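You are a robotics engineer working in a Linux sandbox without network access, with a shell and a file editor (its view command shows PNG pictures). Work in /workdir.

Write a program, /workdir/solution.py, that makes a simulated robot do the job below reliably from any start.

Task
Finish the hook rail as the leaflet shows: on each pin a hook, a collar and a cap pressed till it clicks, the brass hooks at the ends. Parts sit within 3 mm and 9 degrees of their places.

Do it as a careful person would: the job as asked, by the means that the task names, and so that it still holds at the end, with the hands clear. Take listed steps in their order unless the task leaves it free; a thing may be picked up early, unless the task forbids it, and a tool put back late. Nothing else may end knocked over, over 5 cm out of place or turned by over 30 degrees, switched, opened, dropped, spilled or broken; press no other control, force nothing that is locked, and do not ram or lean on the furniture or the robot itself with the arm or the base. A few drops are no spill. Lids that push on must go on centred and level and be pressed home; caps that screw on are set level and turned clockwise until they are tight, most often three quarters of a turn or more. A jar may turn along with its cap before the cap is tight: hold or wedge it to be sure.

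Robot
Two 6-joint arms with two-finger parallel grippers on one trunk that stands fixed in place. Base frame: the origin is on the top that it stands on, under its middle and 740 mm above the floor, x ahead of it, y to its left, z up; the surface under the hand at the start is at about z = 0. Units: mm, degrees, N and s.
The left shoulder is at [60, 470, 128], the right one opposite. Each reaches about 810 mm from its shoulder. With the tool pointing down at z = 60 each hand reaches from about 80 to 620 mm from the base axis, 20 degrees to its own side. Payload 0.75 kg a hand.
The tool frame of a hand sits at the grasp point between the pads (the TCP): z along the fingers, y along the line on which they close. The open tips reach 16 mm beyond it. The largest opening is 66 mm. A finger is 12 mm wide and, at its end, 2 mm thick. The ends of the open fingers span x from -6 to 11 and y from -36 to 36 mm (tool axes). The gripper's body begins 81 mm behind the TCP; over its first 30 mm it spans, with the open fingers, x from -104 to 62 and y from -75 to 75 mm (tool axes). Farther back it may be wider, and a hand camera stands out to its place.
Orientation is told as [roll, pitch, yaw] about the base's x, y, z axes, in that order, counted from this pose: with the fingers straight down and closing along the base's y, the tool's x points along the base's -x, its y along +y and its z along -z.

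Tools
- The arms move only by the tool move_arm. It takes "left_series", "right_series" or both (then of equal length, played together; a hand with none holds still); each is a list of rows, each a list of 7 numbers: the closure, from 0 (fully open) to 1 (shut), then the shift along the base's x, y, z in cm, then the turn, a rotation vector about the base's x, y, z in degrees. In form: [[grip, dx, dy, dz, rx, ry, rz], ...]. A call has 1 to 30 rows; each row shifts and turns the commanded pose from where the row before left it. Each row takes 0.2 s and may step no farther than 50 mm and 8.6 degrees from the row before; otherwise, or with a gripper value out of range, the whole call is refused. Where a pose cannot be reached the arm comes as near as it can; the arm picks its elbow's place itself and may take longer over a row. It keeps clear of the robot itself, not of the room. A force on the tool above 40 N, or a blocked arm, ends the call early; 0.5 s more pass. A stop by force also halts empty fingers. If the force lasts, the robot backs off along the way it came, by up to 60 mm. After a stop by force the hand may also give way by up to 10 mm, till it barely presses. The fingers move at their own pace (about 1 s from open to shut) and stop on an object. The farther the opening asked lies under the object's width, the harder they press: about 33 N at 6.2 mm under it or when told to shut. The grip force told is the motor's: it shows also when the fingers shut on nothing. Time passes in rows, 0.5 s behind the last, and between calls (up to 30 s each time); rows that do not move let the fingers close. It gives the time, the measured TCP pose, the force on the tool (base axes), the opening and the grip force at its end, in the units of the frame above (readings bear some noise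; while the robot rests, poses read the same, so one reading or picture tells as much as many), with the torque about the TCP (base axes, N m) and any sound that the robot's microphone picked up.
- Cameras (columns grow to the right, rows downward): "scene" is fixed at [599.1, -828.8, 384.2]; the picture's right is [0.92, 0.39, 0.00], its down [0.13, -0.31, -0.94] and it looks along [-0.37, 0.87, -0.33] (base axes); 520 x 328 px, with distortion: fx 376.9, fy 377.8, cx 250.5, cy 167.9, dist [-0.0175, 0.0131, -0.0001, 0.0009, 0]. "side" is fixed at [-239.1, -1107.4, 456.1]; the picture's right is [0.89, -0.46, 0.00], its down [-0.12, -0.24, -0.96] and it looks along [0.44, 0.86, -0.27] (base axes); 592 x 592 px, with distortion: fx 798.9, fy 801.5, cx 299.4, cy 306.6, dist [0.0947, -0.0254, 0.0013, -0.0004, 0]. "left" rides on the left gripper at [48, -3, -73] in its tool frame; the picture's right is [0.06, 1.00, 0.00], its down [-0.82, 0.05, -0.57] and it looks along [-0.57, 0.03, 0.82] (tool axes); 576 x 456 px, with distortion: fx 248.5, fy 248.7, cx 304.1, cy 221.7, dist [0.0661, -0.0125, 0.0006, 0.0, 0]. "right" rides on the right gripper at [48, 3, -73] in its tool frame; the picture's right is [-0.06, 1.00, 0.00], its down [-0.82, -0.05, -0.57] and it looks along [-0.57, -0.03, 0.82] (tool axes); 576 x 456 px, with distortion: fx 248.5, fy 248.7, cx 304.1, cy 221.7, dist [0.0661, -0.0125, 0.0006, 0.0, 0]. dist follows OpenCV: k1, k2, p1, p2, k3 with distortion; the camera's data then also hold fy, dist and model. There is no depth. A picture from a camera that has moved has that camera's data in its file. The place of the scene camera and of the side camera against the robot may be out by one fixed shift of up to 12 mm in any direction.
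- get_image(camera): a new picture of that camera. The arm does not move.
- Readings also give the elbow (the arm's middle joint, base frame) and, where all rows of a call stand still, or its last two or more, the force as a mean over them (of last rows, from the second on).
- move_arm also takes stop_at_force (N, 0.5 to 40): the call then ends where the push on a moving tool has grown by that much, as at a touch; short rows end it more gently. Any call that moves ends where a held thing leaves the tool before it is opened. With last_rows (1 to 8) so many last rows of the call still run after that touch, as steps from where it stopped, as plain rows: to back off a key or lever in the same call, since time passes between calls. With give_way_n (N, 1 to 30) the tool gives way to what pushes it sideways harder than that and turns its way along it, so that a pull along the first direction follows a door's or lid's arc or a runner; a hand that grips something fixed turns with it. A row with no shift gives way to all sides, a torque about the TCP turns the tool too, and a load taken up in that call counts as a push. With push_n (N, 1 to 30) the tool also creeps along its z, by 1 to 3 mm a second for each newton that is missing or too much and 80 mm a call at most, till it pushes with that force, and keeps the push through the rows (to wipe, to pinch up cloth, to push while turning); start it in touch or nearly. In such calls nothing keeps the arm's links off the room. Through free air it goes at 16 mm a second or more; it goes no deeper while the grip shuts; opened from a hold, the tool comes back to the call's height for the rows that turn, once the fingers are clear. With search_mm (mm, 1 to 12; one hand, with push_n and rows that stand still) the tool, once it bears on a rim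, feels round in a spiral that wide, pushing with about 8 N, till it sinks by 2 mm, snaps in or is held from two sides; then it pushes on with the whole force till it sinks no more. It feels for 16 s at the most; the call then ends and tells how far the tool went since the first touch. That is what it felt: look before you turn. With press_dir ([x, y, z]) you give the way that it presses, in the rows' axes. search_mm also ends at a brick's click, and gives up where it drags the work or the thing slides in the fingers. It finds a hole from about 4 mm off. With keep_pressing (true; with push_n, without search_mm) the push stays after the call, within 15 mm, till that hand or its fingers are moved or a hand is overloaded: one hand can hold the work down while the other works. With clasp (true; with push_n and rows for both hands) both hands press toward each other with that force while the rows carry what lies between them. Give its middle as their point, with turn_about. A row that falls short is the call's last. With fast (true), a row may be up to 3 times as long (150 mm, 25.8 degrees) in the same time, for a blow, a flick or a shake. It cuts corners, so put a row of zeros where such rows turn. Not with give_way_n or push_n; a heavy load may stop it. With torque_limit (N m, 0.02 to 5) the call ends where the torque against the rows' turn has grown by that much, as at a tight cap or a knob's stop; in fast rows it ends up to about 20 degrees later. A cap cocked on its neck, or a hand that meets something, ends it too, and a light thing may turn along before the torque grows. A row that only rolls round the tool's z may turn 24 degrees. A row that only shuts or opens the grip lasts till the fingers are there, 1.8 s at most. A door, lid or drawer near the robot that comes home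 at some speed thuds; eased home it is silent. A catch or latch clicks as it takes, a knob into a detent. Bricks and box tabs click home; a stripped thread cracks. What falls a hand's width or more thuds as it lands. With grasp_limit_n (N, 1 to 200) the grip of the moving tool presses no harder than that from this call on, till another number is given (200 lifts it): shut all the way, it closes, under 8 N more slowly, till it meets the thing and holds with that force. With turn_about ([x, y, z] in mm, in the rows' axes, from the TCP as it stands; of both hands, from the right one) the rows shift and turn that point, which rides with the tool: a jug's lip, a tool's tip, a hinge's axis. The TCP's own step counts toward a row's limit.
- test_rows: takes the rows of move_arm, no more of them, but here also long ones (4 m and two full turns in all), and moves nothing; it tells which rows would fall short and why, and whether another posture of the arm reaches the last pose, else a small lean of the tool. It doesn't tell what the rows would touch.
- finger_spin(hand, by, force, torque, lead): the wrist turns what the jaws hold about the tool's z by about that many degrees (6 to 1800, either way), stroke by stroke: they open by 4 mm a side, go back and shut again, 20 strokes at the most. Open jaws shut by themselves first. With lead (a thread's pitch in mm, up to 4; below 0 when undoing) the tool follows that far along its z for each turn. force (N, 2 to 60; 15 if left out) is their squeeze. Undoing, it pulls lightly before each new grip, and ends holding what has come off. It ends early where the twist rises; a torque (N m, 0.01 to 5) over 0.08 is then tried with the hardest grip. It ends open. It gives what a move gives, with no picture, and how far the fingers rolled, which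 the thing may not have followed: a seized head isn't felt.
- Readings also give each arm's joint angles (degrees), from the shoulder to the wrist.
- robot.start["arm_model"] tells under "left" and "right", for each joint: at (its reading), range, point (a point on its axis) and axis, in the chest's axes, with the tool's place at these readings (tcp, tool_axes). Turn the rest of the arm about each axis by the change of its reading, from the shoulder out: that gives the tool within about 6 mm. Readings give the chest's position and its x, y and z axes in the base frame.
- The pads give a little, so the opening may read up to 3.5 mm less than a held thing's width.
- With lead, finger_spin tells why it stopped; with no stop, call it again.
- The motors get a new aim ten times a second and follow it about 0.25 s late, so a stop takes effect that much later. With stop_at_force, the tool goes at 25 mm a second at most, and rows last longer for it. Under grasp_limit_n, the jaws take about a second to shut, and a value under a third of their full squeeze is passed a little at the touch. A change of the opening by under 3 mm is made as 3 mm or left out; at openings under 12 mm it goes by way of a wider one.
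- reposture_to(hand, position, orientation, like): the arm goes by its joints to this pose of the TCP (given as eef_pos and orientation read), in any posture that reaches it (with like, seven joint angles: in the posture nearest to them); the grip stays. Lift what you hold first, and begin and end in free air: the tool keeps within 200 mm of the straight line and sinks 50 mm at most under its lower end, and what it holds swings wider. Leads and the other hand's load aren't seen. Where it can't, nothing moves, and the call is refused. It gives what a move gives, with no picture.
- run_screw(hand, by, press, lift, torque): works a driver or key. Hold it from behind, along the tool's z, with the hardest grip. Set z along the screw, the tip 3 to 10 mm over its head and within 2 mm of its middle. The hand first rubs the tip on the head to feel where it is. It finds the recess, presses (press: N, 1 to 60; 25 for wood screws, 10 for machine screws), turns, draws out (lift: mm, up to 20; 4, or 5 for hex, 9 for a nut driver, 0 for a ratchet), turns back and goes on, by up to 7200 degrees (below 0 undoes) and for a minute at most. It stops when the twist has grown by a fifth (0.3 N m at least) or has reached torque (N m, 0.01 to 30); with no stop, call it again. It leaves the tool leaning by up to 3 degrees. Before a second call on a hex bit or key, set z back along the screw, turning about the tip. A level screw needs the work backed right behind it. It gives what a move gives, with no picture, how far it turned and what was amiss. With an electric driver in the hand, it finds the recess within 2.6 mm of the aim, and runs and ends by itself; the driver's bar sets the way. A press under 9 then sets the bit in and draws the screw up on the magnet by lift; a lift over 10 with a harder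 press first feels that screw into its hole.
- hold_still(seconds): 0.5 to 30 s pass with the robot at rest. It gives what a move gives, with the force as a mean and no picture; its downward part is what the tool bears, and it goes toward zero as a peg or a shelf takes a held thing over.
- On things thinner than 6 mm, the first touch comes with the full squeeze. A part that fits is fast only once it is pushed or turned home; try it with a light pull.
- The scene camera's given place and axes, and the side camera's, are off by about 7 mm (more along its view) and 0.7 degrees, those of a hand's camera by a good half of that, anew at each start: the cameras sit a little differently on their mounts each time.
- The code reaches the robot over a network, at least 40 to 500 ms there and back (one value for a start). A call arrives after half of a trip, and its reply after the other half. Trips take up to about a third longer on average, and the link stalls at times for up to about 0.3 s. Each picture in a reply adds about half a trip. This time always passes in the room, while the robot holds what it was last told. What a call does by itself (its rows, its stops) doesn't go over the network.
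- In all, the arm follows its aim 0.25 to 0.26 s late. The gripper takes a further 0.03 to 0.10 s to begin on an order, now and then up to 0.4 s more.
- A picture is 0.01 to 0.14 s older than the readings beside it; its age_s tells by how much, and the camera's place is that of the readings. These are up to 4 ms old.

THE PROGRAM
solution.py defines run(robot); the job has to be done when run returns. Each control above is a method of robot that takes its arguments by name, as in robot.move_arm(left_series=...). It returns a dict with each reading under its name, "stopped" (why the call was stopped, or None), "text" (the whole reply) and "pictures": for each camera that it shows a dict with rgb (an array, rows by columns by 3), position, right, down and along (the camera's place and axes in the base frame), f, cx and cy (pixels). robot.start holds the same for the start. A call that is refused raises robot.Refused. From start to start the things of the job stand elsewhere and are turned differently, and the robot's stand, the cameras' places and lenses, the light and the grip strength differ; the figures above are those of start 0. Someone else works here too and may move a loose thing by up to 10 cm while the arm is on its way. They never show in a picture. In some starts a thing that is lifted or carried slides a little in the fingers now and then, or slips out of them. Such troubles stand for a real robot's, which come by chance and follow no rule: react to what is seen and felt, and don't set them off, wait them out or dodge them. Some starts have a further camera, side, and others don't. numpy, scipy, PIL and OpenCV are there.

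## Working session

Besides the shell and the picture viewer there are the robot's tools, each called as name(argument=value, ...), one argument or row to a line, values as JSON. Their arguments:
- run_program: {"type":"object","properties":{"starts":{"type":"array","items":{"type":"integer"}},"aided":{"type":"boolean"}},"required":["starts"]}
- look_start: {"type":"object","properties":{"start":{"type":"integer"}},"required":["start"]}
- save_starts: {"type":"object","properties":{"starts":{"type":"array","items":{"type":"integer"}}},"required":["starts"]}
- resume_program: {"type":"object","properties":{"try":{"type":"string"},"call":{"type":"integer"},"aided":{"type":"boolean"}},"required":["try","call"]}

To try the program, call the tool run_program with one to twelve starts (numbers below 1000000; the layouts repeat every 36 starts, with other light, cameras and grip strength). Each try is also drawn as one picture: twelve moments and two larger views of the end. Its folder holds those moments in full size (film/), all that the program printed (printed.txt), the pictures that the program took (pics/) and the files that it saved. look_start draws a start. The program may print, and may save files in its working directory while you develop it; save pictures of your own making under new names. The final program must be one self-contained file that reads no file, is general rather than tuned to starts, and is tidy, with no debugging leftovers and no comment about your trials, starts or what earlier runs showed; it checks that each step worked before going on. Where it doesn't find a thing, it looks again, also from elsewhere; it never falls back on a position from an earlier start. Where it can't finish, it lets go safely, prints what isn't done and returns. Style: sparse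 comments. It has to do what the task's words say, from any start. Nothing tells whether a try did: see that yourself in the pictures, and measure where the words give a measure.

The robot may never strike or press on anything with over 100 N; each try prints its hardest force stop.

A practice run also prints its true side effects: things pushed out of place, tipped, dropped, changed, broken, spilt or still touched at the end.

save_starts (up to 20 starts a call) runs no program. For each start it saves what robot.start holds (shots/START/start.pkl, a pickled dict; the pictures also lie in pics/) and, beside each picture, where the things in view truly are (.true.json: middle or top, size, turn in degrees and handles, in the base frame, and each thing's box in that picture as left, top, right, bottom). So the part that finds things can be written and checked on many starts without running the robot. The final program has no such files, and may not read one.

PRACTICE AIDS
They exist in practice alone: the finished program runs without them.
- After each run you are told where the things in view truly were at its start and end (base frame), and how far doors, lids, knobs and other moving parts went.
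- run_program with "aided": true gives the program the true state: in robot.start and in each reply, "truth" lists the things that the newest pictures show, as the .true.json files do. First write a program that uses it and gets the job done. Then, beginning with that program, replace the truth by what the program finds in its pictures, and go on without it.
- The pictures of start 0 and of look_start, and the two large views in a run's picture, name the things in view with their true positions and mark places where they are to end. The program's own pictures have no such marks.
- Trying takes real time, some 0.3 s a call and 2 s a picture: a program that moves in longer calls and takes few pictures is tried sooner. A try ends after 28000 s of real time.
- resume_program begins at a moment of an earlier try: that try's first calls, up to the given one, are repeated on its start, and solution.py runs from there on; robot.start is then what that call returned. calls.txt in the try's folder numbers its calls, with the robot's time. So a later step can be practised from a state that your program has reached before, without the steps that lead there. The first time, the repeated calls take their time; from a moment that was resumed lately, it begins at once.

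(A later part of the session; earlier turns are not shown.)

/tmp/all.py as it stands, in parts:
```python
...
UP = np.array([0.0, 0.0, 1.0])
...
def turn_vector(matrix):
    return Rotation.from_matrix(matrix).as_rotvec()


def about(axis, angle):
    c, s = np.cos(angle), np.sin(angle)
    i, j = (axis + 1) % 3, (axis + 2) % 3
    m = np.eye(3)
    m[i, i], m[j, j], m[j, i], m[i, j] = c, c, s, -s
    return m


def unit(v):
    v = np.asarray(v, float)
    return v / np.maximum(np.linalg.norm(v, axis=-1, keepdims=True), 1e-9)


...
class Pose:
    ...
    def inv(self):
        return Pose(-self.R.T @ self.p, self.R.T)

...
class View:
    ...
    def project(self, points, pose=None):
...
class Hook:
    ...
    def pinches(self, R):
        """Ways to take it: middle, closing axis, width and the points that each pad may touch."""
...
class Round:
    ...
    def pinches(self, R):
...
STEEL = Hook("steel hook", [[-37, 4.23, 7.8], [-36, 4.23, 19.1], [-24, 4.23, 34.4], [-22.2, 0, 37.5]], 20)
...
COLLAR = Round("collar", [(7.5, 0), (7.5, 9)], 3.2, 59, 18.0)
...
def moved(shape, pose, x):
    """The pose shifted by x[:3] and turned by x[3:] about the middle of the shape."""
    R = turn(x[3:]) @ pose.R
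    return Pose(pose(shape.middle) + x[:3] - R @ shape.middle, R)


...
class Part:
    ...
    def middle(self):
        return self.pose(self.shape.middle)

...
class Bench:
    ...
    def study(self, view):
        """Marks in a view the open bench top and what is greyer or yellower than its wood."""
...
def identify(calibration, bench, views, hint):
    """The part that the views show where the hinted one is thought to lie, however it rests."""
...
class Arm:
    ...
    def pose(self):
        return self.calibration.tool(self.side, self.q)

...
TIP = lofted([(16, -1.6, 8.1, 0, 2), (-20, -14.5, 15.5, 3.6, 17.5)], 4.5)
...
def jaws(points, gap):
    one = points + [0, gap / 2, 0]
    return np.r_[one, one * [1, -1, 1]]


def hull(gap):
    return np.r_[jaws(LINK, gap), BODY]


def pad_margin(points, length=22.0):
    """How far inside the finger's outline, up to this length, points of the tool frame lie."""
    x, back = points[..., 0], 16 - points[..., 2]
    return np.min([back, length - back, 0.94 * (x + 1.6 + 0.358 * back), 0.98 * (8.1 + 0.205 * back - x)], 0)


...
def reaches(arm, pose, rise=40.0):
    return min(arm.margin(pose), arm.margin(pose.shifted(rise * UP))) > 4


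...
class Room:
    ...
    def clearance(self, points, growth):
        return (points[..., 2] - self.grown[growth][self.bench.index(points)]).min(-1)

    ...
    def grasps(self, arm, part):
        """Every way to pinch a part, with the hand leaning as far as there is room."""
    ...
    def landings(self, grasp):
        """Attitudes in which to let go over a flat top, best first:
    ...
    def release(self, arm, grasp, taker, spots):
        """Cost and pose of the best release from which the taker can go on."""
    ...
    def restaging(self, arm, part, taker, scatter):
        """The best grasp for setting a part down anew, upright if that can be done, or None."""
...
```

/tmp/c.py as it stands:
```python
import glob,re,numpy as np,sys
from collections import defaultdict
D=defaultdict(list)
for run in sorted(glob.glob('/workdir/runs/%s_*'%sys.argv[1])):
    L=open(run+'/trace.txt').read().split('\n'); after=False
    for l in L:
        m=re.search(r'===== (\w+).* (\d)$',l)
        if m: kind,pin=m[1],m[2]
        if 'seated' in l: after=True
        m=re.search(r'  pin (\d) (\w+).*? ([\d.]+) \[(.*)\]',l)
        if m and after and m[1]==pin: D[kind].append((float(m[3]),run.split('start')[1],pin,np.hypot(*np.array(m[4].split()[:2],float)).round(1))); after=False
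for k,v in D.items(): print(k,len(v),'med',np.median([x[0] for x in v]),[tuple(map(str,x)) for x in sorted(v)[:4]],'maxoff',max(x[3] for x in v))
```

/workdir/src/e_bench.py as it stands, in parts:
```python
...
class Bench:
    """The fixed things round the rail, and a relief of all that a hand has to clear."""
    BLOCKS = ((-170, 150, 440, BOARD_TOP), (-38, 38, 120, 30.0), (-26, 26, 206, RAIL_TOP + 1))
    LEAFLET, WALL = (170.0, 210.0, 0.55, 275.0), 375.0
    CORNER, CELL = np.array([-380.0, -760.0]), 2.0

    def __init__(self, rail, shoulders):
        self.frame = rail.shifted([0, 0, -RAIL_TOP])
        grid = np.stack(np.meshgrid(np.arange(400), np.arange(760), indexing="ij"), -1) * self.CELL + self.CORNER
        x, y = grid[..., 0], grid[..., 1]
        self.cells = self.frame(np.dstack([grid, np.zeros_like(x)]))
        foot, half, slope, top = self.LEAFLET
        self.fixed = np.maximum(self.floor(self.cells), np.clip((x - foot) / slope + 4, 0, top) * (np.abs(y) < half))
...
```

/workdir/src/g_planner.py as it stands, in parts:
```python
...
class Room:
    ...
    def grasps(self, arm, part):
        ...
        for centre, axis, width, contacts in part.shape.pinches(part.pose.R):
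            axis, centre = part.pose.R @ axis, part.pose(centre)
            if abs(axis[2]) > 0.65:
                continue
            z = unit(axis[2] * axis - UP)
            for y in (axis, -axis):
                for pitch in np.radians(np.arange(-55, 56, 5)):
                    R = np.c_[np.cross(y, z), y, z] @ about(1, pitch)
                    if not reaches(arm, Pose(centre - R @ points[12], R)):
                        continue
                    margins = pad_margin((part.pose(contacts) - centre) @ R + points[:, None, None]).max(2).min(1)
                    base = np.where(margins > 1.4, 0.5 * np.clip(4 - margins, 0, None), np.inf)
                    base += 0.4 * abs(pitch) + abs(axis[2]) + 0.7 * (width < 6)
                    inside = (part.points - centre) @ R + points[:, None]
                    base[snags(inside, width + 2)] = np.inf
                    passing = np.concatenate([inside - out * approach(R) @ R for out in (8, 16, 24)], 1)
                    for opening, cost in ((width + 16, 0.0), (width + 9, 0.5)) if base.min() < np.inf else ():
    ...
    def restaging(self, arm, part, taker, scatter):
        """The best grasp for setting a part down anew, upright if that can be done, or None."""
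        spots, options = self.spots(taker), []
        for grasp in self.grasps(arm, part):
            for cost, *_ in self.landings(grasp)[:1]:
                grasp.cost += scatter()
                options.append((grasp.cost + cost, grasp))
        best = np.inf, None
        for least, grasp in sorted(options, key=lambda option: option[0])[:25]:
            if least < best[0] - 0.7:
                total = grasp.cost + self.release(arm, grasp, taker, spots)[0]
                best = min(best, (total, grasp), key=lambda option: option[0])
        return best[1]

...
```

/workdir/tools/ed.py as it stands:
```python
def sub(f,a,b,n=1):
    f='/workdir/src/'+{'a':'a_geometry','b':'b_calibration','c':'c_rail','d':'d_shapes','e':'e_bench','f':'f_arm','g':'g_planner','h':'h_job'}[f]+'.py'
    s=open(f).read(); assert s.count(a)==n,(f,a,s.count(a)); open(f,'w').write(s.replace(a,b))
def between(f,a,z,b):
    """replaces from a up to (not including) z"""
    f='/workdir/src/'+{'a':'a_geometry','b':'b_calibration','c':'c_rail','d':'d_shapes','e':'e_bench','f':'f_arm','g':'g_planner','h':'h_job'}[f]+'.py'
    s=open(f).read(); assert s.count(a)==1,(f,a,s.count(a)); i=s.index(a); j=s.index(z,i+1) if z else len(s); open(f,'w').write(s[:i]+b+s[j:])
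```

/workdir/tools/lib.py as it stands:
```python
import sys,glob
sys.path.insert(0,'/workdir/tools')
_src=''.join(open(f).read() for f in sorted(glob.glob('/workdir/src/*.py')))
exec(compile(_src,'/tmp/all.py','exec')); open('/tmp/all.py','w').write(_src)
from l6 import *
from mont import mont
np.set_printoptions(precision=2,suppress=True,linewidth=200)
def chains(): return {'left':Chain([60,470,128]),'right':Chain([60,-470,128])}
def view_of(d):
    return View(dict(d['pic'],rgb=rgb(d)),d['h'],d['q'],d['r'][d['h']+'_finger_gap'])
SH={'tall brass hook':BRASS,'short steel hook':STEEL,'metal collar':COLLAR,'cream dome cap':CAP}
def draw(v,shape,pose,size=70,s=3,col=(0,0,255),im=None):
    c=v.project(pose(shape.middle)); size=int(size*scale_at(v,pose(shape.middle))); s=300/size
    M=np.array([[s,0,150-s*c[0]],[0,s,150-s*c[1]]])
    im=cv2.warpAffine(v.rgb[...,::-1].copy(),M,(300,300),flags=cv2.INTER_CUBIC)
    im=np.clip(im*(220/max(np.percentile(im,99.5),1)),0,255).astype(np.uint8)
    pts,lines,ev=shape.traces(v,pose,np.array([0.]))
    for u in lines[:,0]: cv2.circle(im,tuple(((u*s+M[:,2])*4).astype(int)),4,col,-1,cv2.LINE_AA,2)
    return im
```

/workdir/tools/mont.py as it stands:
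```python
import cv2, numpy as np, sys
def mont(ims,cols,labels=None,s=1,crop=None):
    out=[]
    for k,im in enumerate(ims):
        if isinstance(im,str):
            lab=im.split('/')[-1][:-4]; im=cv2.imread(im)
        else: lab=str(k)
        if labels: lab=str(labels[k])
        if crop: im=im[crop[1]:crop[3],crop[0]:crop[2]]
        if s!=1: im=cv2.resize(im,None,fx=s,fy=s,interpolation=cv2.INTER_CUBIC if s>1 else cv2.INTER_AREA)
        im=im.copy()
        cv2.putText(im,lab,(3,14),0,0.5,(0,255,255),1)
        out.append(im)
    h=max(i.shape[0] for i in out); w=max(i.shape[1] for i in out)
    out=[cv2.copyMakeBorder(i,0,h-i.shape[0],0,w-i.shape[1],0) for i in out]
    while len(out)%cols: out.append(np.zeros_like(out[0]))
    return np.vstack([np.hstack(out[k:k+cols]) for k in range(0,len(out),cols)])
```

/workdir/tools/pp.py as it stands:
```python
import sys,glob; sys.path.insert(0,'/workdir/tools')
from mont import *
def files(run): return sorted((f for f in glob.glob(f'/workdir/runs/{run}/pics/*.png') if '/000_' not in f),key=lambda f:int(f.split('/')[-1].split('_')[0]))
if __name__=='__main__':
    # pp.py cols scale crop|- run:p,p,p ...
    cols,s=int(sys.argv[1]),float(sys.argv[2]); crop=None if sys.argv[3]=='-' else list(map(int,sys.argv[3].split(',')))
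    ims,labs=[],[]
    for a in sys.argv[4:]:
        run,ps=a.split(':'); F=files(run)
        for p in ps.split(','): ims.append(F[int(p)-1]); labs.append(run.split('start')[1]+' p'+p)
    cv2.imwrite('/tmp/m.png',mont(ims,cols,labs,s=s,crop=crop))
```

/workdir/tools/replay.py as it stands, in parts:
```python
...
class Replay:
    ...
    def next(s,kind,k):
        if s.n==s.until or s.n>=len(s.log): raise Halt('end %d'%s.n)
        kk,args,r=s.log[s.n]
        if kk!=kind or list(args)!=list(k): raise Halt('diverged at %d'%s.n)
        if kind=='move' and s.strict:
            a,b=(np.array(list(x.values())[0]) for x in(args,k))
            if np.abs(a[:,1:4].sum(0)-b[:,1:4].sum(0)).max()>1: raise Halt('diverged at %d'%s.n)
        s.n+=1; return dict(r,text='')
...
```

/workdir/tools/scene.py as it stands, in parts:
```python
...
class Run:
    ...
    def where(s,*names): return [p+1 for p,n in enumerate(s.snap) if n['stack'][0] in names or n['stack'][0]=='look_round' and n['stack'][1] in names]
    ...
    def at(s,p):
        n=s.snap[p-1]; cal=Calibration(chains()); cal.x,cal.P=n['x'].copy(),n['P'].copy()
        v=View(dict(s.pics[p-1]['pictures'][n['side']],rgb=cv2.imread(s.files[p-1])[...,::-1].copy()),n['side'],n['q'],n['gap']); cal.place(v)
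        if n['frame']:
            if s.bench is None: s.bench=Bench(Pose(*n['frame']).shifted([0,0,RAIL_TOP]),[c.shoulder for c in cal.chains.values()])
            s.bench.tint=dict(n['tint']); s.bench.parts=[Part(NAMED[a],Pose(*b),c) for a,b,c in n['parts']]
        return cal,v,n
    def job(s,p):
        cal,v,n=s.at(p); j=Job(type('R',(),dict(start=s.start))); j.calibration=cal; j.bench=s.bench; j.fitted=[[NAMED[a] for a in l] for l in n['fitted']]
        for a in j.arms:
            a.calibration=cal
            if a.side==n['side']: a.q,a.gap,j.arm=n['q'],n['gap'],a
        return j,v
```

View /tmp/m.png

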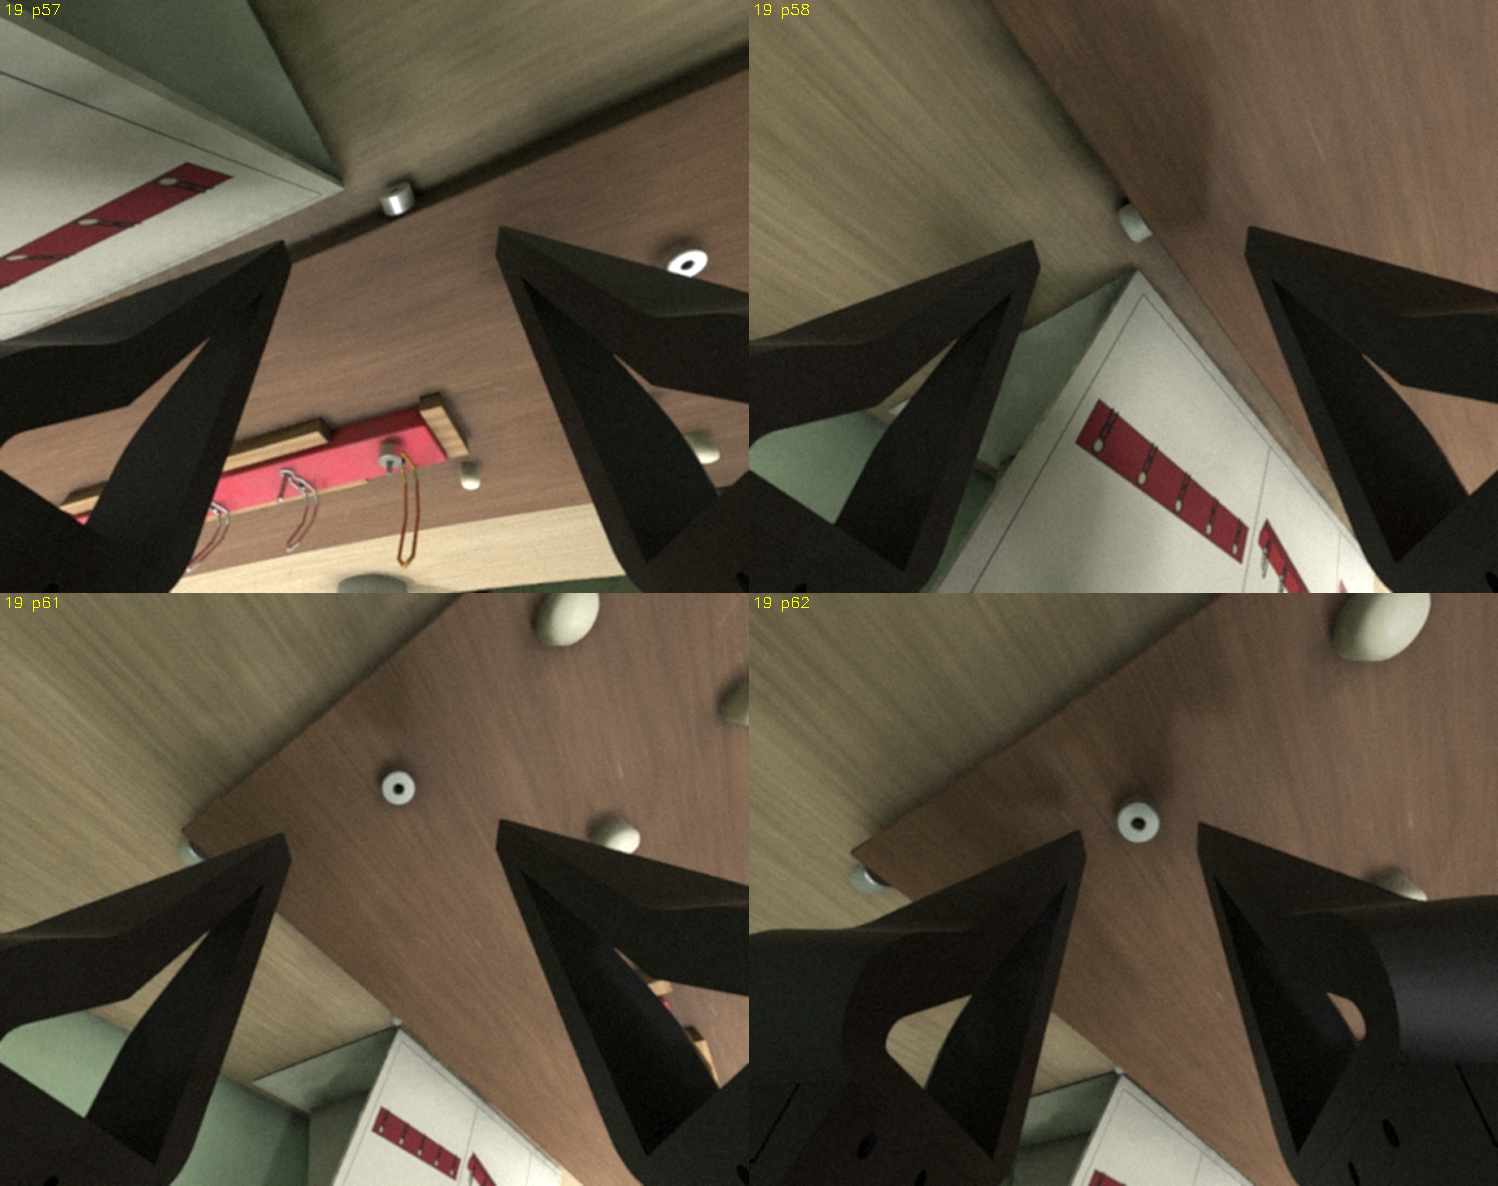

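```bash
cd /workdir; cat > /tmp/q.py <<'EOF'
import sys; sys.path.insert(0,'/workdir/tools')
from scene import *
R=Run('013_start19')
views=[]
for pp in (57,58):
    j,v=R.job(pp); j.bench.study(v); views.append(v)
part=identify(j.calibration,j.bench,views,Part(COLLAR,Pose(np.array([528,-267,7.])-COLLAR.middle)))
print(j.bench.frame.p, np.degrees(turn_vector(j.bench.frame.R)), j.bench.frame.inv()(part.middle), part.pose.R[:,2])
room=j.room(part); arm=j.arm
print([ (p.shape.name,p.middle.round(),round(p.rank,2)) for p in room.parts if np.linalg.norm(p.middle-part.middle)<100])
points = np.array([(x, 0, z) for x in (-2, 0.5, 3.25, 6, 8.5) for z in (15, 13.5, 12, 10, 7)])
for centre, axis, width, contacts in part.shape.pinches(part.pose.R):
    axis, centre = part.pose.R @ axis, part.pose(centre)
    if abs(axis[2])>.65: continue
    z = unit(axis[2] * axis - UP)
    for y in (axis,-axis):
        row=[]
        for pitch in np.radians(np.arange(-55,56,5)):
            Rr = np.c_[np.cross(y, z), y, z] @ about(1, pitch)
            if not reaches(arm, Pose(centre - Rr @ points[12], Rr)): row.append('   R    '); continue
            margins = pad_margin((part.pose(contacts) - centre) @ Rr + points[:, None, None]).max(2).min(1)
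            places=(centre - points @ Rr.T)[margins>1.4][:,None]
            body=hull(24)@Rr.T+places; tips=np.r_[jaws(TIP,24),jaws(TIP,15)]@Rr.T+places
            n=room.clearance(tips,0); k=n.argmax()
            row.append('%3.0f/%-4.0f'%(n[k],room.clearance(body,1)[k]))
        print(y.round(2),''.join(row[5:18]))
EOF
python /tmp/q.py
```

```text
[373.12 -38.94   0.  ] [0.   0.   0.15] [ 154.64 -229.25    7.56] [ 1.   -0.06 -0.01]
[]
[0.06 1.   0.  ]  -8/14   -7/16   -7/17   -5/10   -5/-19  -5/-46  -5/-73  -5/-102  3/-132 -4/-162-11/-178   R       R    
[-0.06 -1.   -0.  ]    R       R      1/-29  -3/-6   -3/5    -9/14   -9/19   -9/18   -9/17   -9/15   -9/17  -10/15  -10/9   
[ 0.06  0.97 -0.22] -10/5    -9/7    -9/8    -9/-13  -6/-35  -6/-62  -2/-89   1/-118 -5/-150-12/-173   R       R       R    
[-0.06 -0.97  0.22]    R       R       R     -0/-75  -2/-59  -5/-38  -7/-21  -9/-1   -9/13   -9/11  -10/9   -10/7   -12/4   
[0.06 0.97 0.22] -12/7   -11/8   -11/10  -10/13   -9/14   -9/15   -9/16   -9/5    -1/-5    1/-15  -5/-31 -12/-57    R    
[-0.06 -0.97 -0.22]  -5/-74  -1/-43    R       R       R       R    -12/16  -12/14  -12/13  -12/11  -12/9   -12/7   -14/4   
[ 0.05  0.9  -0.44] -15/-2  -13/-2  -12/-0  -12/-28 -11/-50  -9/-81  -6/-105 -7/-133   R       R       R       R       R    
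[-0.05 -0.9   0.44]    R       R       R       R     -5/-68 -10/-51 -10/-31 -12/-11 -13/4   -13/3   -13/1   -14/-27 -15/-38 
[0.06 0.9  0.44]    R    -15/1   -15/3   -14/4   -13/5   -13/6   -13/7   -13/7    -9/7    -2/9    -3/-10  -3/-31  -4/-61 
[-0.06 -0.9  -0.44]    R       R       R       R       R       R       R       R       R       R       R       R       R    
[ 1.   -0.06 -0.01] -11/-52 -12/-48 -11/-42 -11/-38 -11/-34 -11/-27 -11/-25 -11/-19 -11/22  -11/20  -11/18  -11/16  -11/14  
[-1.    0.06  0.01] -11/17  -12/17  -11/20  -11/20  -11/-16 -11/-22 -11/-25 -11/-32 -11/-35 -11/-39 -11/-44 -11/-50 -11/-56 
```

```bash
cd /workdir; cat > /tmp/e.py <<'EOF'
import sys; sys.path.insert(0,'/workdir/tools')
from ed import *
sub('e','np.array([-380.0, -760.0])','np.array([-381.0, -761.0])')
sub('g','for x in (-2, 0.5, 3.25, 6, 8.5) for z in (15, 13.5, 12, 10, 7)])','for x in (3.25, 0.5, 6, -2, 8.5, -3.5, 10) for z in (12, 13.5, 10, 15, 7)])')
sub('g','Pose(centre - R @ points[12], R)','Pose(centre - R @ points[0], R)')
EOF
python /tmp/e.py; cat > /tmp/q.py <<'EOF'
import sys; sys.path.insert(0,'/workdir/tools')
from scene import *
R=Run('013_start19'); j,v=R.job(58); rng=np.random.default_rng(int(sys.argv[1]))
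for k in range(8):
    c=j.bench.frame(np.array([154.5,-229.5,7.5])+rng.normal(size=3)*[.8,1,.3]); Rr=about(2,rng.normal()*0.07)@about(1,np.pi/2)
    part=Part(COLLAR,Pose(c-Rr@COLLAR.middle,Rr)); room=j.room(part); g=room.restaging(j.arm,part,j.arm,lambda:0)
    print(j.bench.frame.inv()(c).round(1),Rr[:,2].round(2),g and f"w{g.width:.0f} o{g.opening:.0f} pt{g.point[[0,2]]} y{g.pose.R[:,1].round(2)} z{g.pose.R[:,2].round(2)} c{g.cost:.1f}",flush=True)
EOF
export OMP_NUM_THREADS=1; python /tmp/q.py 1 & python /tmp/q.py 2; wait
```

```text
[ 154.7 -230.     7.4] [ 0.99 -0.17  0.  ] None
[ 154.8 -228.7    7.6] [ 1.   -0.09  0.  ] None
[ 155.2 -229.1    7.3] [1.   0.04 0.  ] w15 o31 pt[ 8.5 13.5] y[-0.04  0.97  0.22] z[-0.01  0.22 -0.97] c2.7
[ 155.9 -228.4    7.4] [1.   0.05 0.  ] w15 o31 pt[ 8.5 13.5] y[-0.05  0.97  0.22] z[-0.01  0.22 -0.97] c2.7
[ 154.8 -229.2    7.5] [1.   0.04 0.  ] w15 o31 pt[ 8.5 13.5] y[-0.04  0.97  0.22] z[-0.01  0.22 -0.97] c2.6
[ 154.7 -230.1    7.8] [ 1.   -0.02  0.  ] w15 o24 pt[-2.  13.5] y[-0.02 -1.    0.  ] z[-0.17  0.   -0.98] c9.0
[ 153.9 -229.7    7.4] [1.   0.04 0.  ] w15 o24 pt[ 8.5 13.5] y[-0.04  0.97  0.22] z[-0.1   0.22 -0.97] c10.0
[ 154.5 -229.8    7.3] [ 1.   -0.02  0.  ] w15 o31 pt[-2. 15.] y[-0.02 -1.    0.  ] z[-0.17  0.   -0.98] c9.3
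[ 154.2 -230.3    7.6] [ 1.   -0.01  0.  ] w15 o24 pt[ 8.5 13.5] y[0.01 0.97 0.22] z[-0.09  0.22 -0.97] c9.8
[ 154.5 -229.8    7.9] [1.   0.07 0.  ] w15 o24 pt[ 8.5 13.5] y[-0.07  0.97  0.22] z[-0.02  0.22 -0.97] c2.9
[ 154.9 -230.1    7.5] [ 1.   -0.06  0.  ] w15 o31 pt[-2. 15.] y[-0.06 -1.    0.  ] z[-0.17  0.01 -0.98] c9.8
[ 152.3 -231.4    7.4] [ 1.   -0.03  0.  ] None
[ 154.7 -229.3    8.1] [ 1.   -0.08  0.  ] w15 o24 pt[-2. 15.] y[-0.08 -1.    0.  ] z[-0.17  0.01 -0.98] c10.1
[ 155.2 -229.3    7.6] [1.   0.03 0.  ] w15 o31 pt[ 8.5 13.5] y[-0.03  0.97  0.22] z[-0.01  0.22 -0.97] c2.6
[ 153.7 -228.7    8.1] [ 0.99 -0.11  0.  ] None
[ 153.1 -231.     7.8] [1.   0.01 0.  ] w15 o31 pt[ 8.5 15. ] y[-0.01  0.97  0.22] z[-0.18  0.22 -0.96] c10.0
```

```bash
cd /workdir; cat > /tmp/e.py <<'EOF'
import sys; sys.path.insert(0,'/workdir/tools')
from ed import *
sub('g','''        """The best grasp for setting a part down anew, upright if that can be done, or None."""
        spots, options = self.spots(taker), []
        for grasp in self.grasps(arm, part):
''','''        """The best grasp for setting a part down anew, upright if that can be done, or None.
        Where there is no other, the closing fingers may twist the part a little."""
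        spots, options = self.spots(taker), []
        twisted = (Part(part.shape, moved(part.shape, part.pose, np.r_[0, 0, 0, twist * UP]))
                   for twist in np.radians([0, 5, -5, 10, -10]))
        for grasp in next(filter(None, (self.grasps(arm, other) for other in twisted)), []):
''')
EOF
python /tmp/e.py; export OMP_NUM_THREADS=1; python /tmp/q.py 1 & python /tmp/q.py 2; wait; for s in 6 14 17 20 22; do echo == $s; grep "grasp False\|!!" runs/013_start$s/trace.txt | grep -v "snap" | cut -c1-150; done; python /tmp/o.py 013; python /tmp/c.py 013
```

```text
[ 154.8 -228.7    7.6] [ 1.   -0.09  0.  ] w15 o24 pt[ 8.5 13.5] y[0.   0.97 0.22] z[-0.09  0.22 -0.97] c9.9
[ 154.7 -230.     7.4] [ 0.99 -0.17  0.  ] w15 o24 pt[ 8.5 13.5] y[-0.    0.97  0.22] z[-0.09  0.22 -0.97] c9.9
[ 155.2 -229.1    7.3] [1.   0.04 0.  ] w15 o31 pt[ 8.5 13.5] y[-0.04  0.97  0.22] z[-0.01  0.22 -0.97] c2.7
[ 155.9 -228.4    7.4] [1.   0.05 0.  ] w15 o31 pt[ 8.5 13.5] y[-0.05  0.97  0.22] z[-0.01  0.22 -0.97] c2.7
[ 154.7 -230.1    7.8] [ 1.   -0.02  0.  ] w15 o24 pt[-2.  13.5] y[-0.02 -1.    0.  ] z[-0.17  0.   -0.98] c9.0
[ 154.8 -229.2    7.5] [1.   0.04 0.  ] w15 o31 pt[ 8.5 13.5] y[-0.04  0.97  0.22] z[-0.01  0.22 -0.97] c2.6
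[ 154.2 -230.3    7.6] [ 1.   -0.01  0.  ] w15 o24 pt[ 8.5 13.5] y[0.01 0.97 0.22] z[-0.09  0.22 -0.97] c9.8
[ 153.9 -229.7    7.4] [1.   0.04 0.  ] w15 o24 pt[ 8.5 13.5] y[-0.04  0.97  0.22] z[-0.1   0.22 -0.97] c10.0
[ 154.9 -230.1    7.5] [ 1.   -0.06  0.  ] w15 o31 pt[-2. 15.] y[-0.06 -1.    0.  ] z[-0.17  0.01 -0.98] c9.8
[ 154.5 -229.8    7.3] [ 1.   -0.02  0.  ] w15 o31 pt[-2. 15.] y[-0.02 -1.    0.  ] z[-0.17  0.   -0.98] c9.3
[ 155.2 -229.3    7.6] [1.   0.03 0.  ] w15 o31 pt[ 8.5 13.5] y[-0.03  0.97  0.22] z[-0.01  0.22 -0.97] c2.6
[ 154.5 -229.8    7.9] [1.   0.07 0.  ] w15 o24 pt[ 8.5 13.5] y[-0.07  0.97  0.22] z[-0.02  0.22 -0.97] c2.9
[ 153.7 -228.7    8.1] [ 0.99 -0.11  0.  ] w15 o24 pt[ 8.5 13.5] y[-0.06  0.97  0.22] z[-0.1   0.22 -0.97] c9.6
[ 152.3 -231.4    7.4] [ 1.   -0.03  0.  ] None
[ 153.1 -231.     7.8] [1.   0.01 0.  ] w15 o31 pt[ 8.5 15. ] y[-0.01  0.97  0.22] z[-0.18  0.22 -0.96] c10.0
[ 154.7 -229.3    8.1] [ 1.   -0.08  0.  ] w15 o24 pt[-2. 15.] y[-0.08 -1.    0.  ] z[-0.17  0.01 -0.98] c10.1
== 6
201 c88 p35 grasp False <w11 o27 pt[0.50 0.0 13.5] lean0 c0.0>
296 c129 p42 grasp False <w11 o27 pt[3.2 0.0 12.0] lean1 c0.0>
438 c187 p56 grasp False <w43 o52 pt[3.2 0.0 12.0] lean15 c1.9>
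505 c207 p60 grasp False <w43 o59 pt[3.2 0.0 12.0] lean1 c0.2>
554 c226 p64 grasp False <w43 o59 pt[3.2 0.0 12.0] lean1 c0.6>
605 c244 p68 grasp False <w2 o18 pt[3.2 0.0 12.0] lean0 c0.7>
657 c264 p72 grasp False <w43 o59 pt[3.2 0.0 13.5] lean35 c1.9>
1115 c482 p109 grasp False <w15 o31 pt[0.50 0.0 15.0] lean45 c2.2>
== 14
270 c117 p35 grasp False <w11 o20 pt[0.50 0.0 10.0] lean5 c0.8>
807 c289 p90 grasp False <w2 o18 pt[3.2 0.0 13.5] lean2 c0.7>
883 c312 p94 grasp False <w43 o59 pt[3.2 0.0 13.5] lean25 c2.0>
== 17
591 c272 p62 grasp False <w15 o31 pt[6.0 0.0 13.5] lean30 c1.6>
== 20
362 c162 p44 grasp False <w43 o59 pt[0.50 0.0 13.5] lean30 c2.6>
== 22
0 48 0   shut 4 0.71 0.92
48 55 4 [0.26 0.65 3.75] [0.4 1.6 6. ] shut 0  
55 62 13 [0.41 0.42 3.38] [0.9 1.  6. ] shut 0  
62 70 10 [0.44 0.74 3.8 ] [0.9 1.4 5. ] shut 13 0.65 1.2
70 85 26 [0.43 0.67 2.88] [0.8 1.9 5. ] shut 43 0.64 1.5
85 100 23 [0.45 0.63 3.35] [0.9 1.7 6. ] shut 8 0.63 1.2
100 180 11 [0.51 0.64 3.  ] [0.9 1.3 5. ] shut 68 0.5 1.7
14 455 over 57.7 [ 0.89 -0.18 22.5 ] 6
17 179 over 67.8 [ 0.91  0.12 24.2 ] 5
19 131 seated True 68.3 [ 2.2  -0.51  1.6 ] 0
19 553 entered True 57.0 [ 2.3  1.1 18.6] 0
19 557 seated False 56.7 [ 4.2  2.6 18.2] 0
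20 151 over 71.7 [ 0.21  0.32 25.4 ] 4
22 265 over 91.9 [-0.19  0.89 24.1 ] 5
6 519 over 104.2 [-0.72 -0.55 24.1 ] 5
brass 12 med 0.975 [('0.91', '20', '4', '0.8'), ('0.92', '14', '0', '2.0'), ('0.96', '14', '4', '0.8'), ('0.96', '6', '0', '1.6')] maxoff 2.0
steel 18 med 0.865 [('0.82', '20', '2', '1.8'), ('0.84', '20', '1', '0.8'), ('0.84', '22', '1', '1.3'), ('0.85', '14', '1', '0.8')] maxoff 2.4
collar 28 med 0.885 [('0.74', '6', '2', '0.5'), ('0.76', '6', '3', '1.3'), ('0.82', '22', '1', '0.6'), ('0.84', '19', '0', '1.7')] maxoff 2.1
cap 29 med 0.4 [('0.33', '6', '3', '0.8'), ('0.36', '19', '2', '0.7'), ('0.36', '22', '2', '0.3'), ('0.36', '6', '2', '0.4')] maxoff 1.8
```

```bash
cd /workdir; sed -n '/===== steel hook 1/,/===== collar 0/p' runs/013_start6/trace.txt | grep -v "  pin \|sight" | cut -c1-150; echo; sed -n '/===== steel hook 1/,/===== collar 0/p' runs/013_start14/trace.txt | grep -v "  pin \|sight" | cut -c1-150;  sed -n '/===== cap 2/,$p' runs/013_start19/trace.txt | cut -c1-150 | head -30
```

```text
740 c304 p78 ===== steel hook 1
745 c306 p79 inspect left 1 <steel 0.76 478,442,37 t0 |-6,3,-1 t0>
745 c306 p79 grasp True <w11 o36 pt[3.2 0.0 13.0] lean0 c0.2>
753 c308 p80 hover <steel 0.83 478,442,37 t0 |-6,3,-1 t0> [0.76 0.90] [-0.11 -0.35 0.14 -0.00 0.00 -0.00]
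761 c313 p80 shut [-0.34 -0.73 -0.33] 10.00 10.70
777 c317 p81 weigh 0.84 0.96 [0.03 0.93 -0.38 -2.4 0.01 1.5]
783 c320 p81 put [0.08 -1.3 3.6] <steel 1.00 252,10,40 t2>
800 c327 p82 inspect right 1 <steel 0.69 253,10,37 t0 |-3,2,-1 t0>
800 c327 p82 grasp True <w11 o36 pt[3.2 0.0 13.0] lean0 c0.2>
808 c329 p83 hover <steel 0.79 252,9,37 t0 |-3,2,-1 t0> [0.69 0.91] [-0.52 -0.51 0.43 0.00 0.00 -0.01]
817 c334 p83 shut [0.02 0.67 0.61] 10.00 10.70
822 c337 p84 weigh 0.91 1.03 [0.24 0.47 -0.19 -0.21 -0.42 0.75]
827 c340 p84 over [-0.25 0.51 22.8]
828 c341 p84 entered True [-0.34 -0.51 18.0]
832 c343 p84 seated True [-0.16 -0.64 1.9]
837 c347 p85 ===== collar 0

457 c199 p48 ===== steel hook 1
464 c201 p49 inspect right 1 <steel 0.01 284,-560,18 t0>
470 c203 p50 inspect right 2 <colla 0.03 286,-548,4 t0>
494 c206 p51 inspect right 3 <colla 0.03 286,-548,4 t0>
631 c248 p71 inspect right 1 <colla 0.75 408,-430,22 t0 |0,2,0 t0>
638 c250 p72 inspect right 1 <colla 0.73 473,-329,22 t0 |0,2,0 t0>
644 c252 p73 inspect right 1 <colla 0.72 447,-397,22 t0 |0,2,0 t0>
652 c254 p74 inspect right 1 <cap 0.93 364,-378,26 t0 |-1,2,0 t0>
661 c256 p75 inspect right 1 <cap 0.97 296,-314,26 t0 |-1,1,0 t0>
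668 c258 p76 inspect right 1 <colla 0.80 429,-271,22 t0 |-1,1,0 t0>
676 c260 p77 inspect right 1 <colla 0.82 383,-316,22 t0 |-1,1,0 t0>
685 c262 p78 inspect right 1 <cap 0.94 333,-358,26 t0 |-1,1,0 t0>
703 c265 p79 inspect left 1 <colla 0.41 538,164,7 t89>
709 c267 p80 inspect left 2 <colla 0.30 538,164,7 t89>
733 c270 p81 inspect left 3 <colla 0.19 538,164,7 t90>
799 c287 p89 inspect left 1 <steel 0.46 547,264,5 t88 |-7,2,0 t90>
807 c289 p90 inspect left 2 <steel 0.54 547,265,6 t92 |-7,3,0 t90>
807 c289 p90 grasp False <w2 o18 pt[3.2 0.0 13.5] lean2 c0.7>
833 c292 p91 hover <steel 0.61 546,264,6 t92 |-7,2,1 t90> [0.43 0.84 0.81] [-0.44 -0.70 0.51 0.00 -0.01 0.00]
842 c297 p91 shut [0.75 -0.17 -0.11] 1.70 2.20
855 c301 p92 weigh 0.77 0.89 [0.09 0.01 0.43 -0.64 0.42 -0.51]
862 c304 p92 put [0.65 -0.52 2.9] <steel 1.00 259,7,26 t89>
876 c310 p93 inspect right 1 <steel 0.77 260,4,23 t90 |3,-4,0 t90>
883 c312 p94 inspect right 2 <steel 0.62 260,5,23 t89 |2,-4,0 t90>
883 c312 p94 grasp False <w43 o59 pt[3.2 0.0 13.5] lean25 c2.0>
897 c314 p95 hover <steel 0.63 260,5,24 t88 |3,-4,0 t90> [0.83 0.59 0.72] [0.70 -0.08 -0.24 0.01 -0.01 0.01]
903 c317 p95 shut [-0.09 -0.31 0.84] 42.90 43.00
912 c320 p96 weigh 0.11 0.23 [-0.74 0.41 0.10 -0.25 -0.40 1.3]
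918 c322 p96 put [0.46 -0.42 0.19] <steel 1.00 254,9,39 t10>
928 c327 p97 inspect right 1 <steel 0.85 250,11,37 t0 |-1,-3,-1 t0>
928 c327 p97 grasp True <w11 o36 pt[3.2 0.0 13.0] lean0 c0.1>
933 c329 p98 hover <steel 0.87 250,11,37 t0 |-1,-3,-1 t0> [0.86 0.90] [0.05 0.00 0.07 -0.00 0.00 0.00]
939 c332 p98 shut [0.32 0.16 -0.83] 10.20 10.70
952 c336 p99 weigh 0.89 1.01 [0.73 0.15 -0.58 0.03 0.85 0.44]
956 c338 p99 over [0.13 -0.18 22.5]
957 c339 p99 entered True [-0.40 -0.63 17.2]
962 c341 p99 seated True [1.0 -0.39 1.4]
968 c345 p100 ===== collar 0
1393 c536 p144 ===== cap 2
1397 c538 p145 inspect right 1 <cap 0.85 342,-357,26 t0 |8,2,0 t0>
1397 c538 p145 grasp True <w15 o36 pt[3.2 0.0 13.0] lean0 c0.0>
1403 c540 p146 hover <cap 0.55 342,-358,25 t0 |8,2,0 t0> [0.88 0.87] [0.21 -0.55 -0.07 -0.00 0.01 0.02]
1408 c543 p146 shut [0.42 -0.15 0.57] 13.90 15.00
1415 c546 p147 weigh 0.84 1.09 [0.97 -0.15 0.14 0.24 0.15 -0.07]
1415 c546 p147   pin 1 cap 0.67 [-0.55 -0.60 0.16 -0.04 -0.04 -0.32]
1415 c546 p147   pin 2 collar 0.88 [-0.15 0.01 0.02 0.02 0.07 0.24]
1415 c546 p147   pin 3 steel hook 0.64 [0.59 0.23 -0.40 -0.03 0.01 0.38]
1415 c546 p147 sight 3 [372.9 -39.3 0.11]
1423 c551 p147 over [0.28 0.34 23.0]
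1428 c553 p147 entered True [2.3 1.1 18.6]
1438 c557 p147 seated False [4.2 2.6 18.2]
1438 c557 p147 TROUBLE the part did not go down its pin
1442 c560 p148 weigh 0.77 1.02 [-0.20 0.04 0.03 -0.13 -0.16 -0.02]
1442 c560 p148   pin 1 cap 0.68 [-0.47 -0.38 0.09 -0.10 -0.07 -0.20]
1442 c560 p148   pin 2 collar 0.90 [0.17 0.28 0.05 0.03 0.07 0.22]
1442 c560 p148   pin 3 steel hook 0.61 [1.1 0.36 -0.27 -0.06 0.09 0.25]
1442 c560 p148 sight 3 [373.0 -39.2 0.10]
1446 c562 p148 over [-0.12 0.48 23.9]
1447 c563 p148 entered True [-1.6 -1.00 14.3]
1450 c565 p148 seated True [-2.0 -0.85 12.5]
1452 c566 p148 !! snap None
1452 c566 p148 press 9 -1.17 [9.8 12.0 6.3] snap
1457 c570 p149   pin 2 collar 0.36 [-0.64 -0.25 0.13 -0.01 -0.01 -0.02]
1457 c570 p149   pin 2 cap 0.73 [-0.65 -0.48 0.24 0.23 -0.15 -0.35]
1457 c570 p149   pin 1 cap 0.69 [-0.96 -0.64 0.22 0.04 0.06 0.00]
1457 c570 p149   pin 2 cap 0.73 [-0.65 -0.48 0.24 0.23 -0.15 -0.35]
1457 c570 p149   pin 3 steel hook 0.93 [0.46 -0.28 0.26 -0.01 -0.12 0.37]
1457 c570 p149 sight 3 [372.4 -39.6 0.20]
```

```bash
cd /workdir; sed -n '/===== steel hook 2/,/===== steel hook 1/p' runs/013_start6/trace.txt | grep -v "  pin \|sight" | cut -c1-150; sed -n 3p runs/013_start14/trace.txt | cut -c1-900; cat > /tmp/q.py <<'EOF'
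import sys; sys.path.insert(0,'/workdir/tools')
from scene import *
R=Run('013_start14')
for p in R.where('survey'):
    cal,v,n=R.at(p); px=v.project(np.array([547,265,5.])); 
    if (px>0).all() and (px<v.size).all(): 
        R.bench.study(v); f=v.free[int(px[1]),int(px[0])]
        print(p,v.side,v.pose.p.round(),px.round(),'hidden',v.hidden[int(px[1]),int(px[0])],'free',f, 'tint',np.round(R.bench.tint[v.side],3))
EOF
python /tmp/q.py
```

```text
386 c170 p48 ===== steel hook 2
431 c185 p55 inspect left 1 <steel 0.51 555,302,5 t91 |-12,9,0 t90>
438 c187 p56 inspect left 2 <steel 0.52 555,302,5 t92 |-13,8,0 t90>
438 c187 p56 grasp False <w43 o52 pt[3.2 0.0 12.0] lean15 c1.9>
460 c189 p57 hover <steel 0.49 555,302,5 t92 |-13,8,0 t90> [0.59 0.62 0.47] [0.04 0.11 0.01 0.01 0.01 0.00]
467 c193 p57 shut [0.45 -0.31 0.37] 42.80 43.00
482 c197 p58 weigh 0.51 0.63 [-0.83 0.40 1.3 -0.87 2.7 -1.7]
489 c200 p58 put [0.64 -0.34 4.7] <steel 1.00 259,8,28 t91>
497 c205 p59 inspect left 1 <steel 0.59 260,6,23 t90 |4,-2,-1 t90>
505 c207 p60 inspect left 2 <steel 0.63 260,7,24 t91 |4,-1,1 t90>
505 c207 p60 grasp False <w43 o59 pt[3.2 0.0 12.0] lean1 c0.2>
523 c209 p61 hover <steel 0.69 259,7,24 t90 |4,-2,1 t90> [0.65 0.81 0.85] [-0.60 -0.57 -0.43 0.01 0.00 -0.00]
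529 c213 p61 shut [-0.13 -0.22 0.93] 42.80 43.00
534 c216 p62 weigh 0.89 1.01 [0.14 0.33 0.34 -0.61 3.3 -0.03]
541 c219 p62 put [0.29 -0.45 2.2] <steel 1.00 259,8,25 t90>
549 c224 p63 inspect left 1 <steel 0.74 259,8,23 t90 |4,-2,0 t90>
554 c226 p64 inspect left 2 <steel 0.64 258,8,23 t90 |4,-2,0 t90>
554 c226 p64 grasp False <w43 o59 pt[3.2 0.0 12.0] lean1 c0.6>
574 c228 p65 hover <steel 0.68 259,8,24 t89 |4,-1,1 t90> [0.80 0.63 0.86] [0.48 0.64 0.83 0.01 0.00 -0.00]
579 c231 p65 shut [0.15 0.17 -0.31] 42.80 43.00
584 c234 p66 weigh 0.94 1.06 [-0.36 0.58 0.21 -0.57 2.6 -0.74]
591 c237 p66 put [0.30 -0.89 1.6] <steel 1.00 259,7,25 t87>
598 c242 p67 inspect left 1 <steel 0.58 258,7,23 t90 |4,-2,0 t90>
605 c244 p68 inspect left 2 <steel 0.60 258,7,24 t89 |3,-2,0 t90>
605 c244 p68 grasp False <w2 o18 pt[3.2 0.0 12.0] lean0 c0.7>
622 c246 p69 hover <steel 0.69 258,8,25 t90 |4,-1,1 t90> [0.79 0.73 0.88] [0.89 1.1 0.51 0.00 -0.04 0.01]
630 c251 p69 shut [0.40 -0.09 0.24] 1.20 2.20
635 c254 p70 weigh 0.85 0.97 [-0.02 0.25 0.86 -0.78 0.00 0.43]
642 c257 p70 put [-0.28 0.35 1.2] <steel 1.00 259,8,25 t88>
650 c262 p71 inspect left 1 <steel 0.64 259,9,23 t90 |6,-1,0 t90>
657 c264 p72 inspect left 2 <steel 0.77 259,8,24 t89 |5,-2,0 t90>
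657 c264 p72 grasp False <w43 o59 pt[3.2 0.0 13.5] lean35 c1.9>
671 c267 p73 hover <steel 0.71 259,8,24 t89 |5,-2,1 t90> [0.85 0.84 0.66] [-0.04 0.13 0.39 0.00 0.00 -0.00]
682 c274 p73 shut [0.73 -0.72 1.7] 42.80 43.00
691 c277 p74 weigh 0.53 0.65 [-0.12 -1.1 -1.0 0.32 2.0 -0.19]
698 c280 p74 put [0.40 -1.3 2.1] <steel 1.00 253,10,42 t7>
708 c285 p75 inspect left 1 <steel 0.86 255,13,37 t0 |-4,3,-1 t0>
708 c285 p75 grasp True <w11 o36 pt[3.2 0.0 13.0] lean0 c0.0>
713 c287 p76 hover <steel 0.85 256,13,37 t0 |-4,2,-1 t0> [0.86 0.86] [0.52 -0.22 0.71 0.01 -0.01 0.00]
721 c292 p76 shut [-0.61 0.14 0.83] 10.00 10.70
726 c295 p77 weigh 0.79 0.91 [-0.72 0.07 -1.2 0.20 0.97 -0.29]
730 c297 p77 over [0.26 0.19 23.0]
731 c298 p77 entered True [-0.86 1.4 18.6]
735 c300 p77 seated True [-1.4 0.77 0.57]
740 c304 p78 ===== steel hook 1
117 c50 p23 survey <colla 0.33 529,263,4 t0 |WRONG -25,0,-2 t90> <brass 0.74 308,308,46 t0 |-1,-1,-1 t0> <cap 0.22 594,167,7 t90> <brass 0.94 309,238,46 t0 |1,-1,-1 t0> <steel 0.75 389,178,37 t0 |2,-3,-1 t0> <steel 0.76 404,349,36 t0 |1,0,-1 t0> <cap 0.36 263,-567,8 t0> <colla 0.76 475,-330,22 t1 |2,1,0 t0> <cap 0.81 300,-312,25 t0 |2,3,0 t0> <cap 0.91 291,-445,26 t0 |2,1,0 t0> <colla 0.88 447,-398,22 t0 |0,1,0 t0> <cap 0.85 336,-297,25 t0 |2,3,0 t0> <cap 0.86 336,-357,25 t0 |2,2,0 t0> <cap 0.83 367,-379,26 t0 |2,2,0 t0> <colla 0.79 385,-316,22 t1 |2,1,0 t0> <colla 0.30 437,-757,7 t90> <colla 0.86 431,-271,22 t1 |2,2,0 t0> <colla 0.86 409,-431,22 t0 |2,1,0 t0>
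12 left [335. 184. 240.] [356. 255.] hidden 0 free 1 tint [0.11 0.1 ]
13 left [193. 183. 238.] [340. 325.] hidden 0 free 0 tint [0.12 0.11]
14 left [464. 185. 241.] [379. 157.] hidden 0 free 1 tint [0.11 0.1 ]
15 left [463. 386. 241.] [168. 145.] hidden 0 free 1 tint [0.11 0.1 ]
16 left [194. 385. 239.] [210. 320.] hidden 0 free 0 tint [0.11 0.11]
17 left [336. 387. 239.] [193. 248.] hidden 1 free 0 tint [0.11 0.1 ]
57 left [372. 172. 241.] [107. 149.] hidden 0 free 1 tint [0.11 0.1 ]
58 left [559. 175. 245.] [345. 184.] hidden 0 free 1 tint [0.1  0.09]
59 left [539.  57. 251.] [355. 349.] hidden 0 free 1 tint [0.11 0.09]
60 left [371.  31. 239.] [152. 261.] hidden 1 free 0 tint [0.11 0.1 ]
61 right [ 142. -115.  254.] [ 78. 335.] hidden 1 free 0 tint [0.12 0.11]
62 right [ 361. -117.  254.] [210. 326.] hidden 0 free 0 tint [0.11 0.11]
63 right [ 533. -139.  227.] [374. 257.] hidden 0 free 0 tint [0.12 0.1 ]
64 right [ 548. -259.  247.] [341. 342.] hidden 0 free 0 tint [0.11 0.1 ]
65 right [ 362. -258.  253.] [229. 367.] hidden 1 free 0 tint [0.11 0.11]
66 right [ 141. -256.  251.] [118. 374.] hidden 1 free 0 tint [0.12 0.12]
67 right [ 361. -393.  252.] [242. 398.] hidden 1 free 0 tint [0.11 0.11]
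68 right [ 561. -396.  254.] [330. 395.] hidden 1 free 0 tint [0.11 0.1 ]
69 right [ 562. -534.  251.] [332. 419.] hidden 1 free 0 tint [0.11 0.1 ]
70 right [ 363. -536.  251.] [253. 422.] hidden 1 free 0 tint [0.11 0.11]
82 left [360. 510. 241.] [430. 279.] hidden 1 free 0 tint [0.11 0.1 ]
83 left [560. 510. 242.] [280. 271.] hidden 0 free 1 tint [0.11 0.1 ]
84 left [562. 369. 240.] [281. 173.] hidden 0 free 1 tint [0.1  0.09]
85 left [360. 369. 239.] [480. 184.] hidden 0 free 1 tint [0.11 0.1 ]
```

```bash
cd /workdir; cat > /tmp/q.py <<'EOF'
import sys; sys.path.insert(0,'/workdir/tools')
from scene import *
R=Run('013_start6')
for ps in ((59,60),(63,64),(67,68),(71,72)):
    views=[]
    for pp in ps:
        j,v=R.job(pp); j.bench.study(v); views.append(v)
    part=identify(j.calibration,j.bench,views,Part(STEEL,Pose(np.array([259,7,23.])-STEEL.middle)))
    room=j.room(part); arm=j.arm; spots=room.spots(arm)
    print(ps,'x',part.pose.R[:,0].round(2),'z',part.pose.R[:,2].round(2),'toward',unit((arm.chain.shoulder-part.middle)*[1,1,0]).round(2))
    G=room.grasps(arm,part); rows={}
    for g in G:
        L=room.landings(g)
        if L: 
            key=(g.width,round(np.degrees(np.arccos(-g.pose.R[2,2]))/5)*5*int(np.sign(g.pose.R[:,2]@part.pose.R[:,2])),L[0][3])
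            if key not in rows or g.cost+L[0][0]<rows[key][0]: rows[key]=(g.cost+L[0][0],g)
    print('  leans w43',sorted({k[1] for k in rows if k[0]==43}))
    for k,(c,g) in sorted(rows.items(),key=lambda kv:kv[1][0])[:5]: print('  ',k,round(c,1),round(g.cost,1),round(room.release(arm,g,arm,spots)[0],1))
EOF
OMP_NUM_THREADS=1 python /tmp/q.py;  python tools/pp.py 3 1 - 013_start14:14,15,57,58,59,84
```

```text
(59, 60) x [-0.9  -0.44  0.02] z [-0.44  0.9  -0.02] toward [-0.39  0.92  0.  ]
  leans w43 [-30, -25, -20, -15, -10, -5, 0, 5, 10, 15]
   (43.0, 0, np.False_) 6.2 0.2 6.3
   (43.0, -5, np.False_) 6.3 0.3 6.3
   (43.0, 5, np.False_) 6.4 0.3 6.3
   (43.0, -10, np.False_) 6.6 0.5 6.3
   (43.0, 10, np.False_) 6.6 0.6 6.3
(63, 64) x [-0.9  -0.44  0.02] z [-0.44  0.9  -0.01] toward [-0.39  0.92  0.  ]
  leans w43 [-30, -25, -20, -15, -10, -5, 0, 5, 10, 15]
   (43.0, 0, np.False_) 6.6 0.6 6.2
   (2.2, 0, np.False_) 6.7 0.7 6.2
   (2.2, 5, np.False_) 6.8 0.7 6.3
   (2.2, -5, np.False_) 6.8 0.7 6.3
   (43.0, -5, np.False_) 6.8 0.8 6.3
(67, 68) x [-0.9  -0.44  0.07] z [-0.44  0.9   0.01] toward [-0.39  0.92  0.  ]
  leans w43 [-20, -15, -10, -5, 5, 10, 15]
   (2.2, 0, np.False_) 6.7 0.7 6.3
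   (2.2, 5, np.False_) 6.8 0.7 6.3
   (2.2, -5, np.False_) 6.8 0.7 6.3
   (2.2, -10, np.False_) 6.8 0.8 6.3
   (2.2, 15, np.False_) 6.9 0.8 6.4
(71, 72) x [-0.87 -0.5   0.  ] z [-0.5   0.87  0.01] toward [-0.39  0.92  0.  ]
  leans w43 [-35, -30, -25, -20, -15, -10, -5, 0, 5, 10, 15]
   (43.0, -35, np.True_) 3.1 1.9 1.5
   (43.0, -30, np.True_) 3.2 1.7 1.8
   (43.0, -25, np.True_) 3.4 1.3 2.5
   (43.0, 0, np.False_) 6.2 0.2 6.2
   (43.0, -5, np.False_) 6.5 0.4 6.2
```

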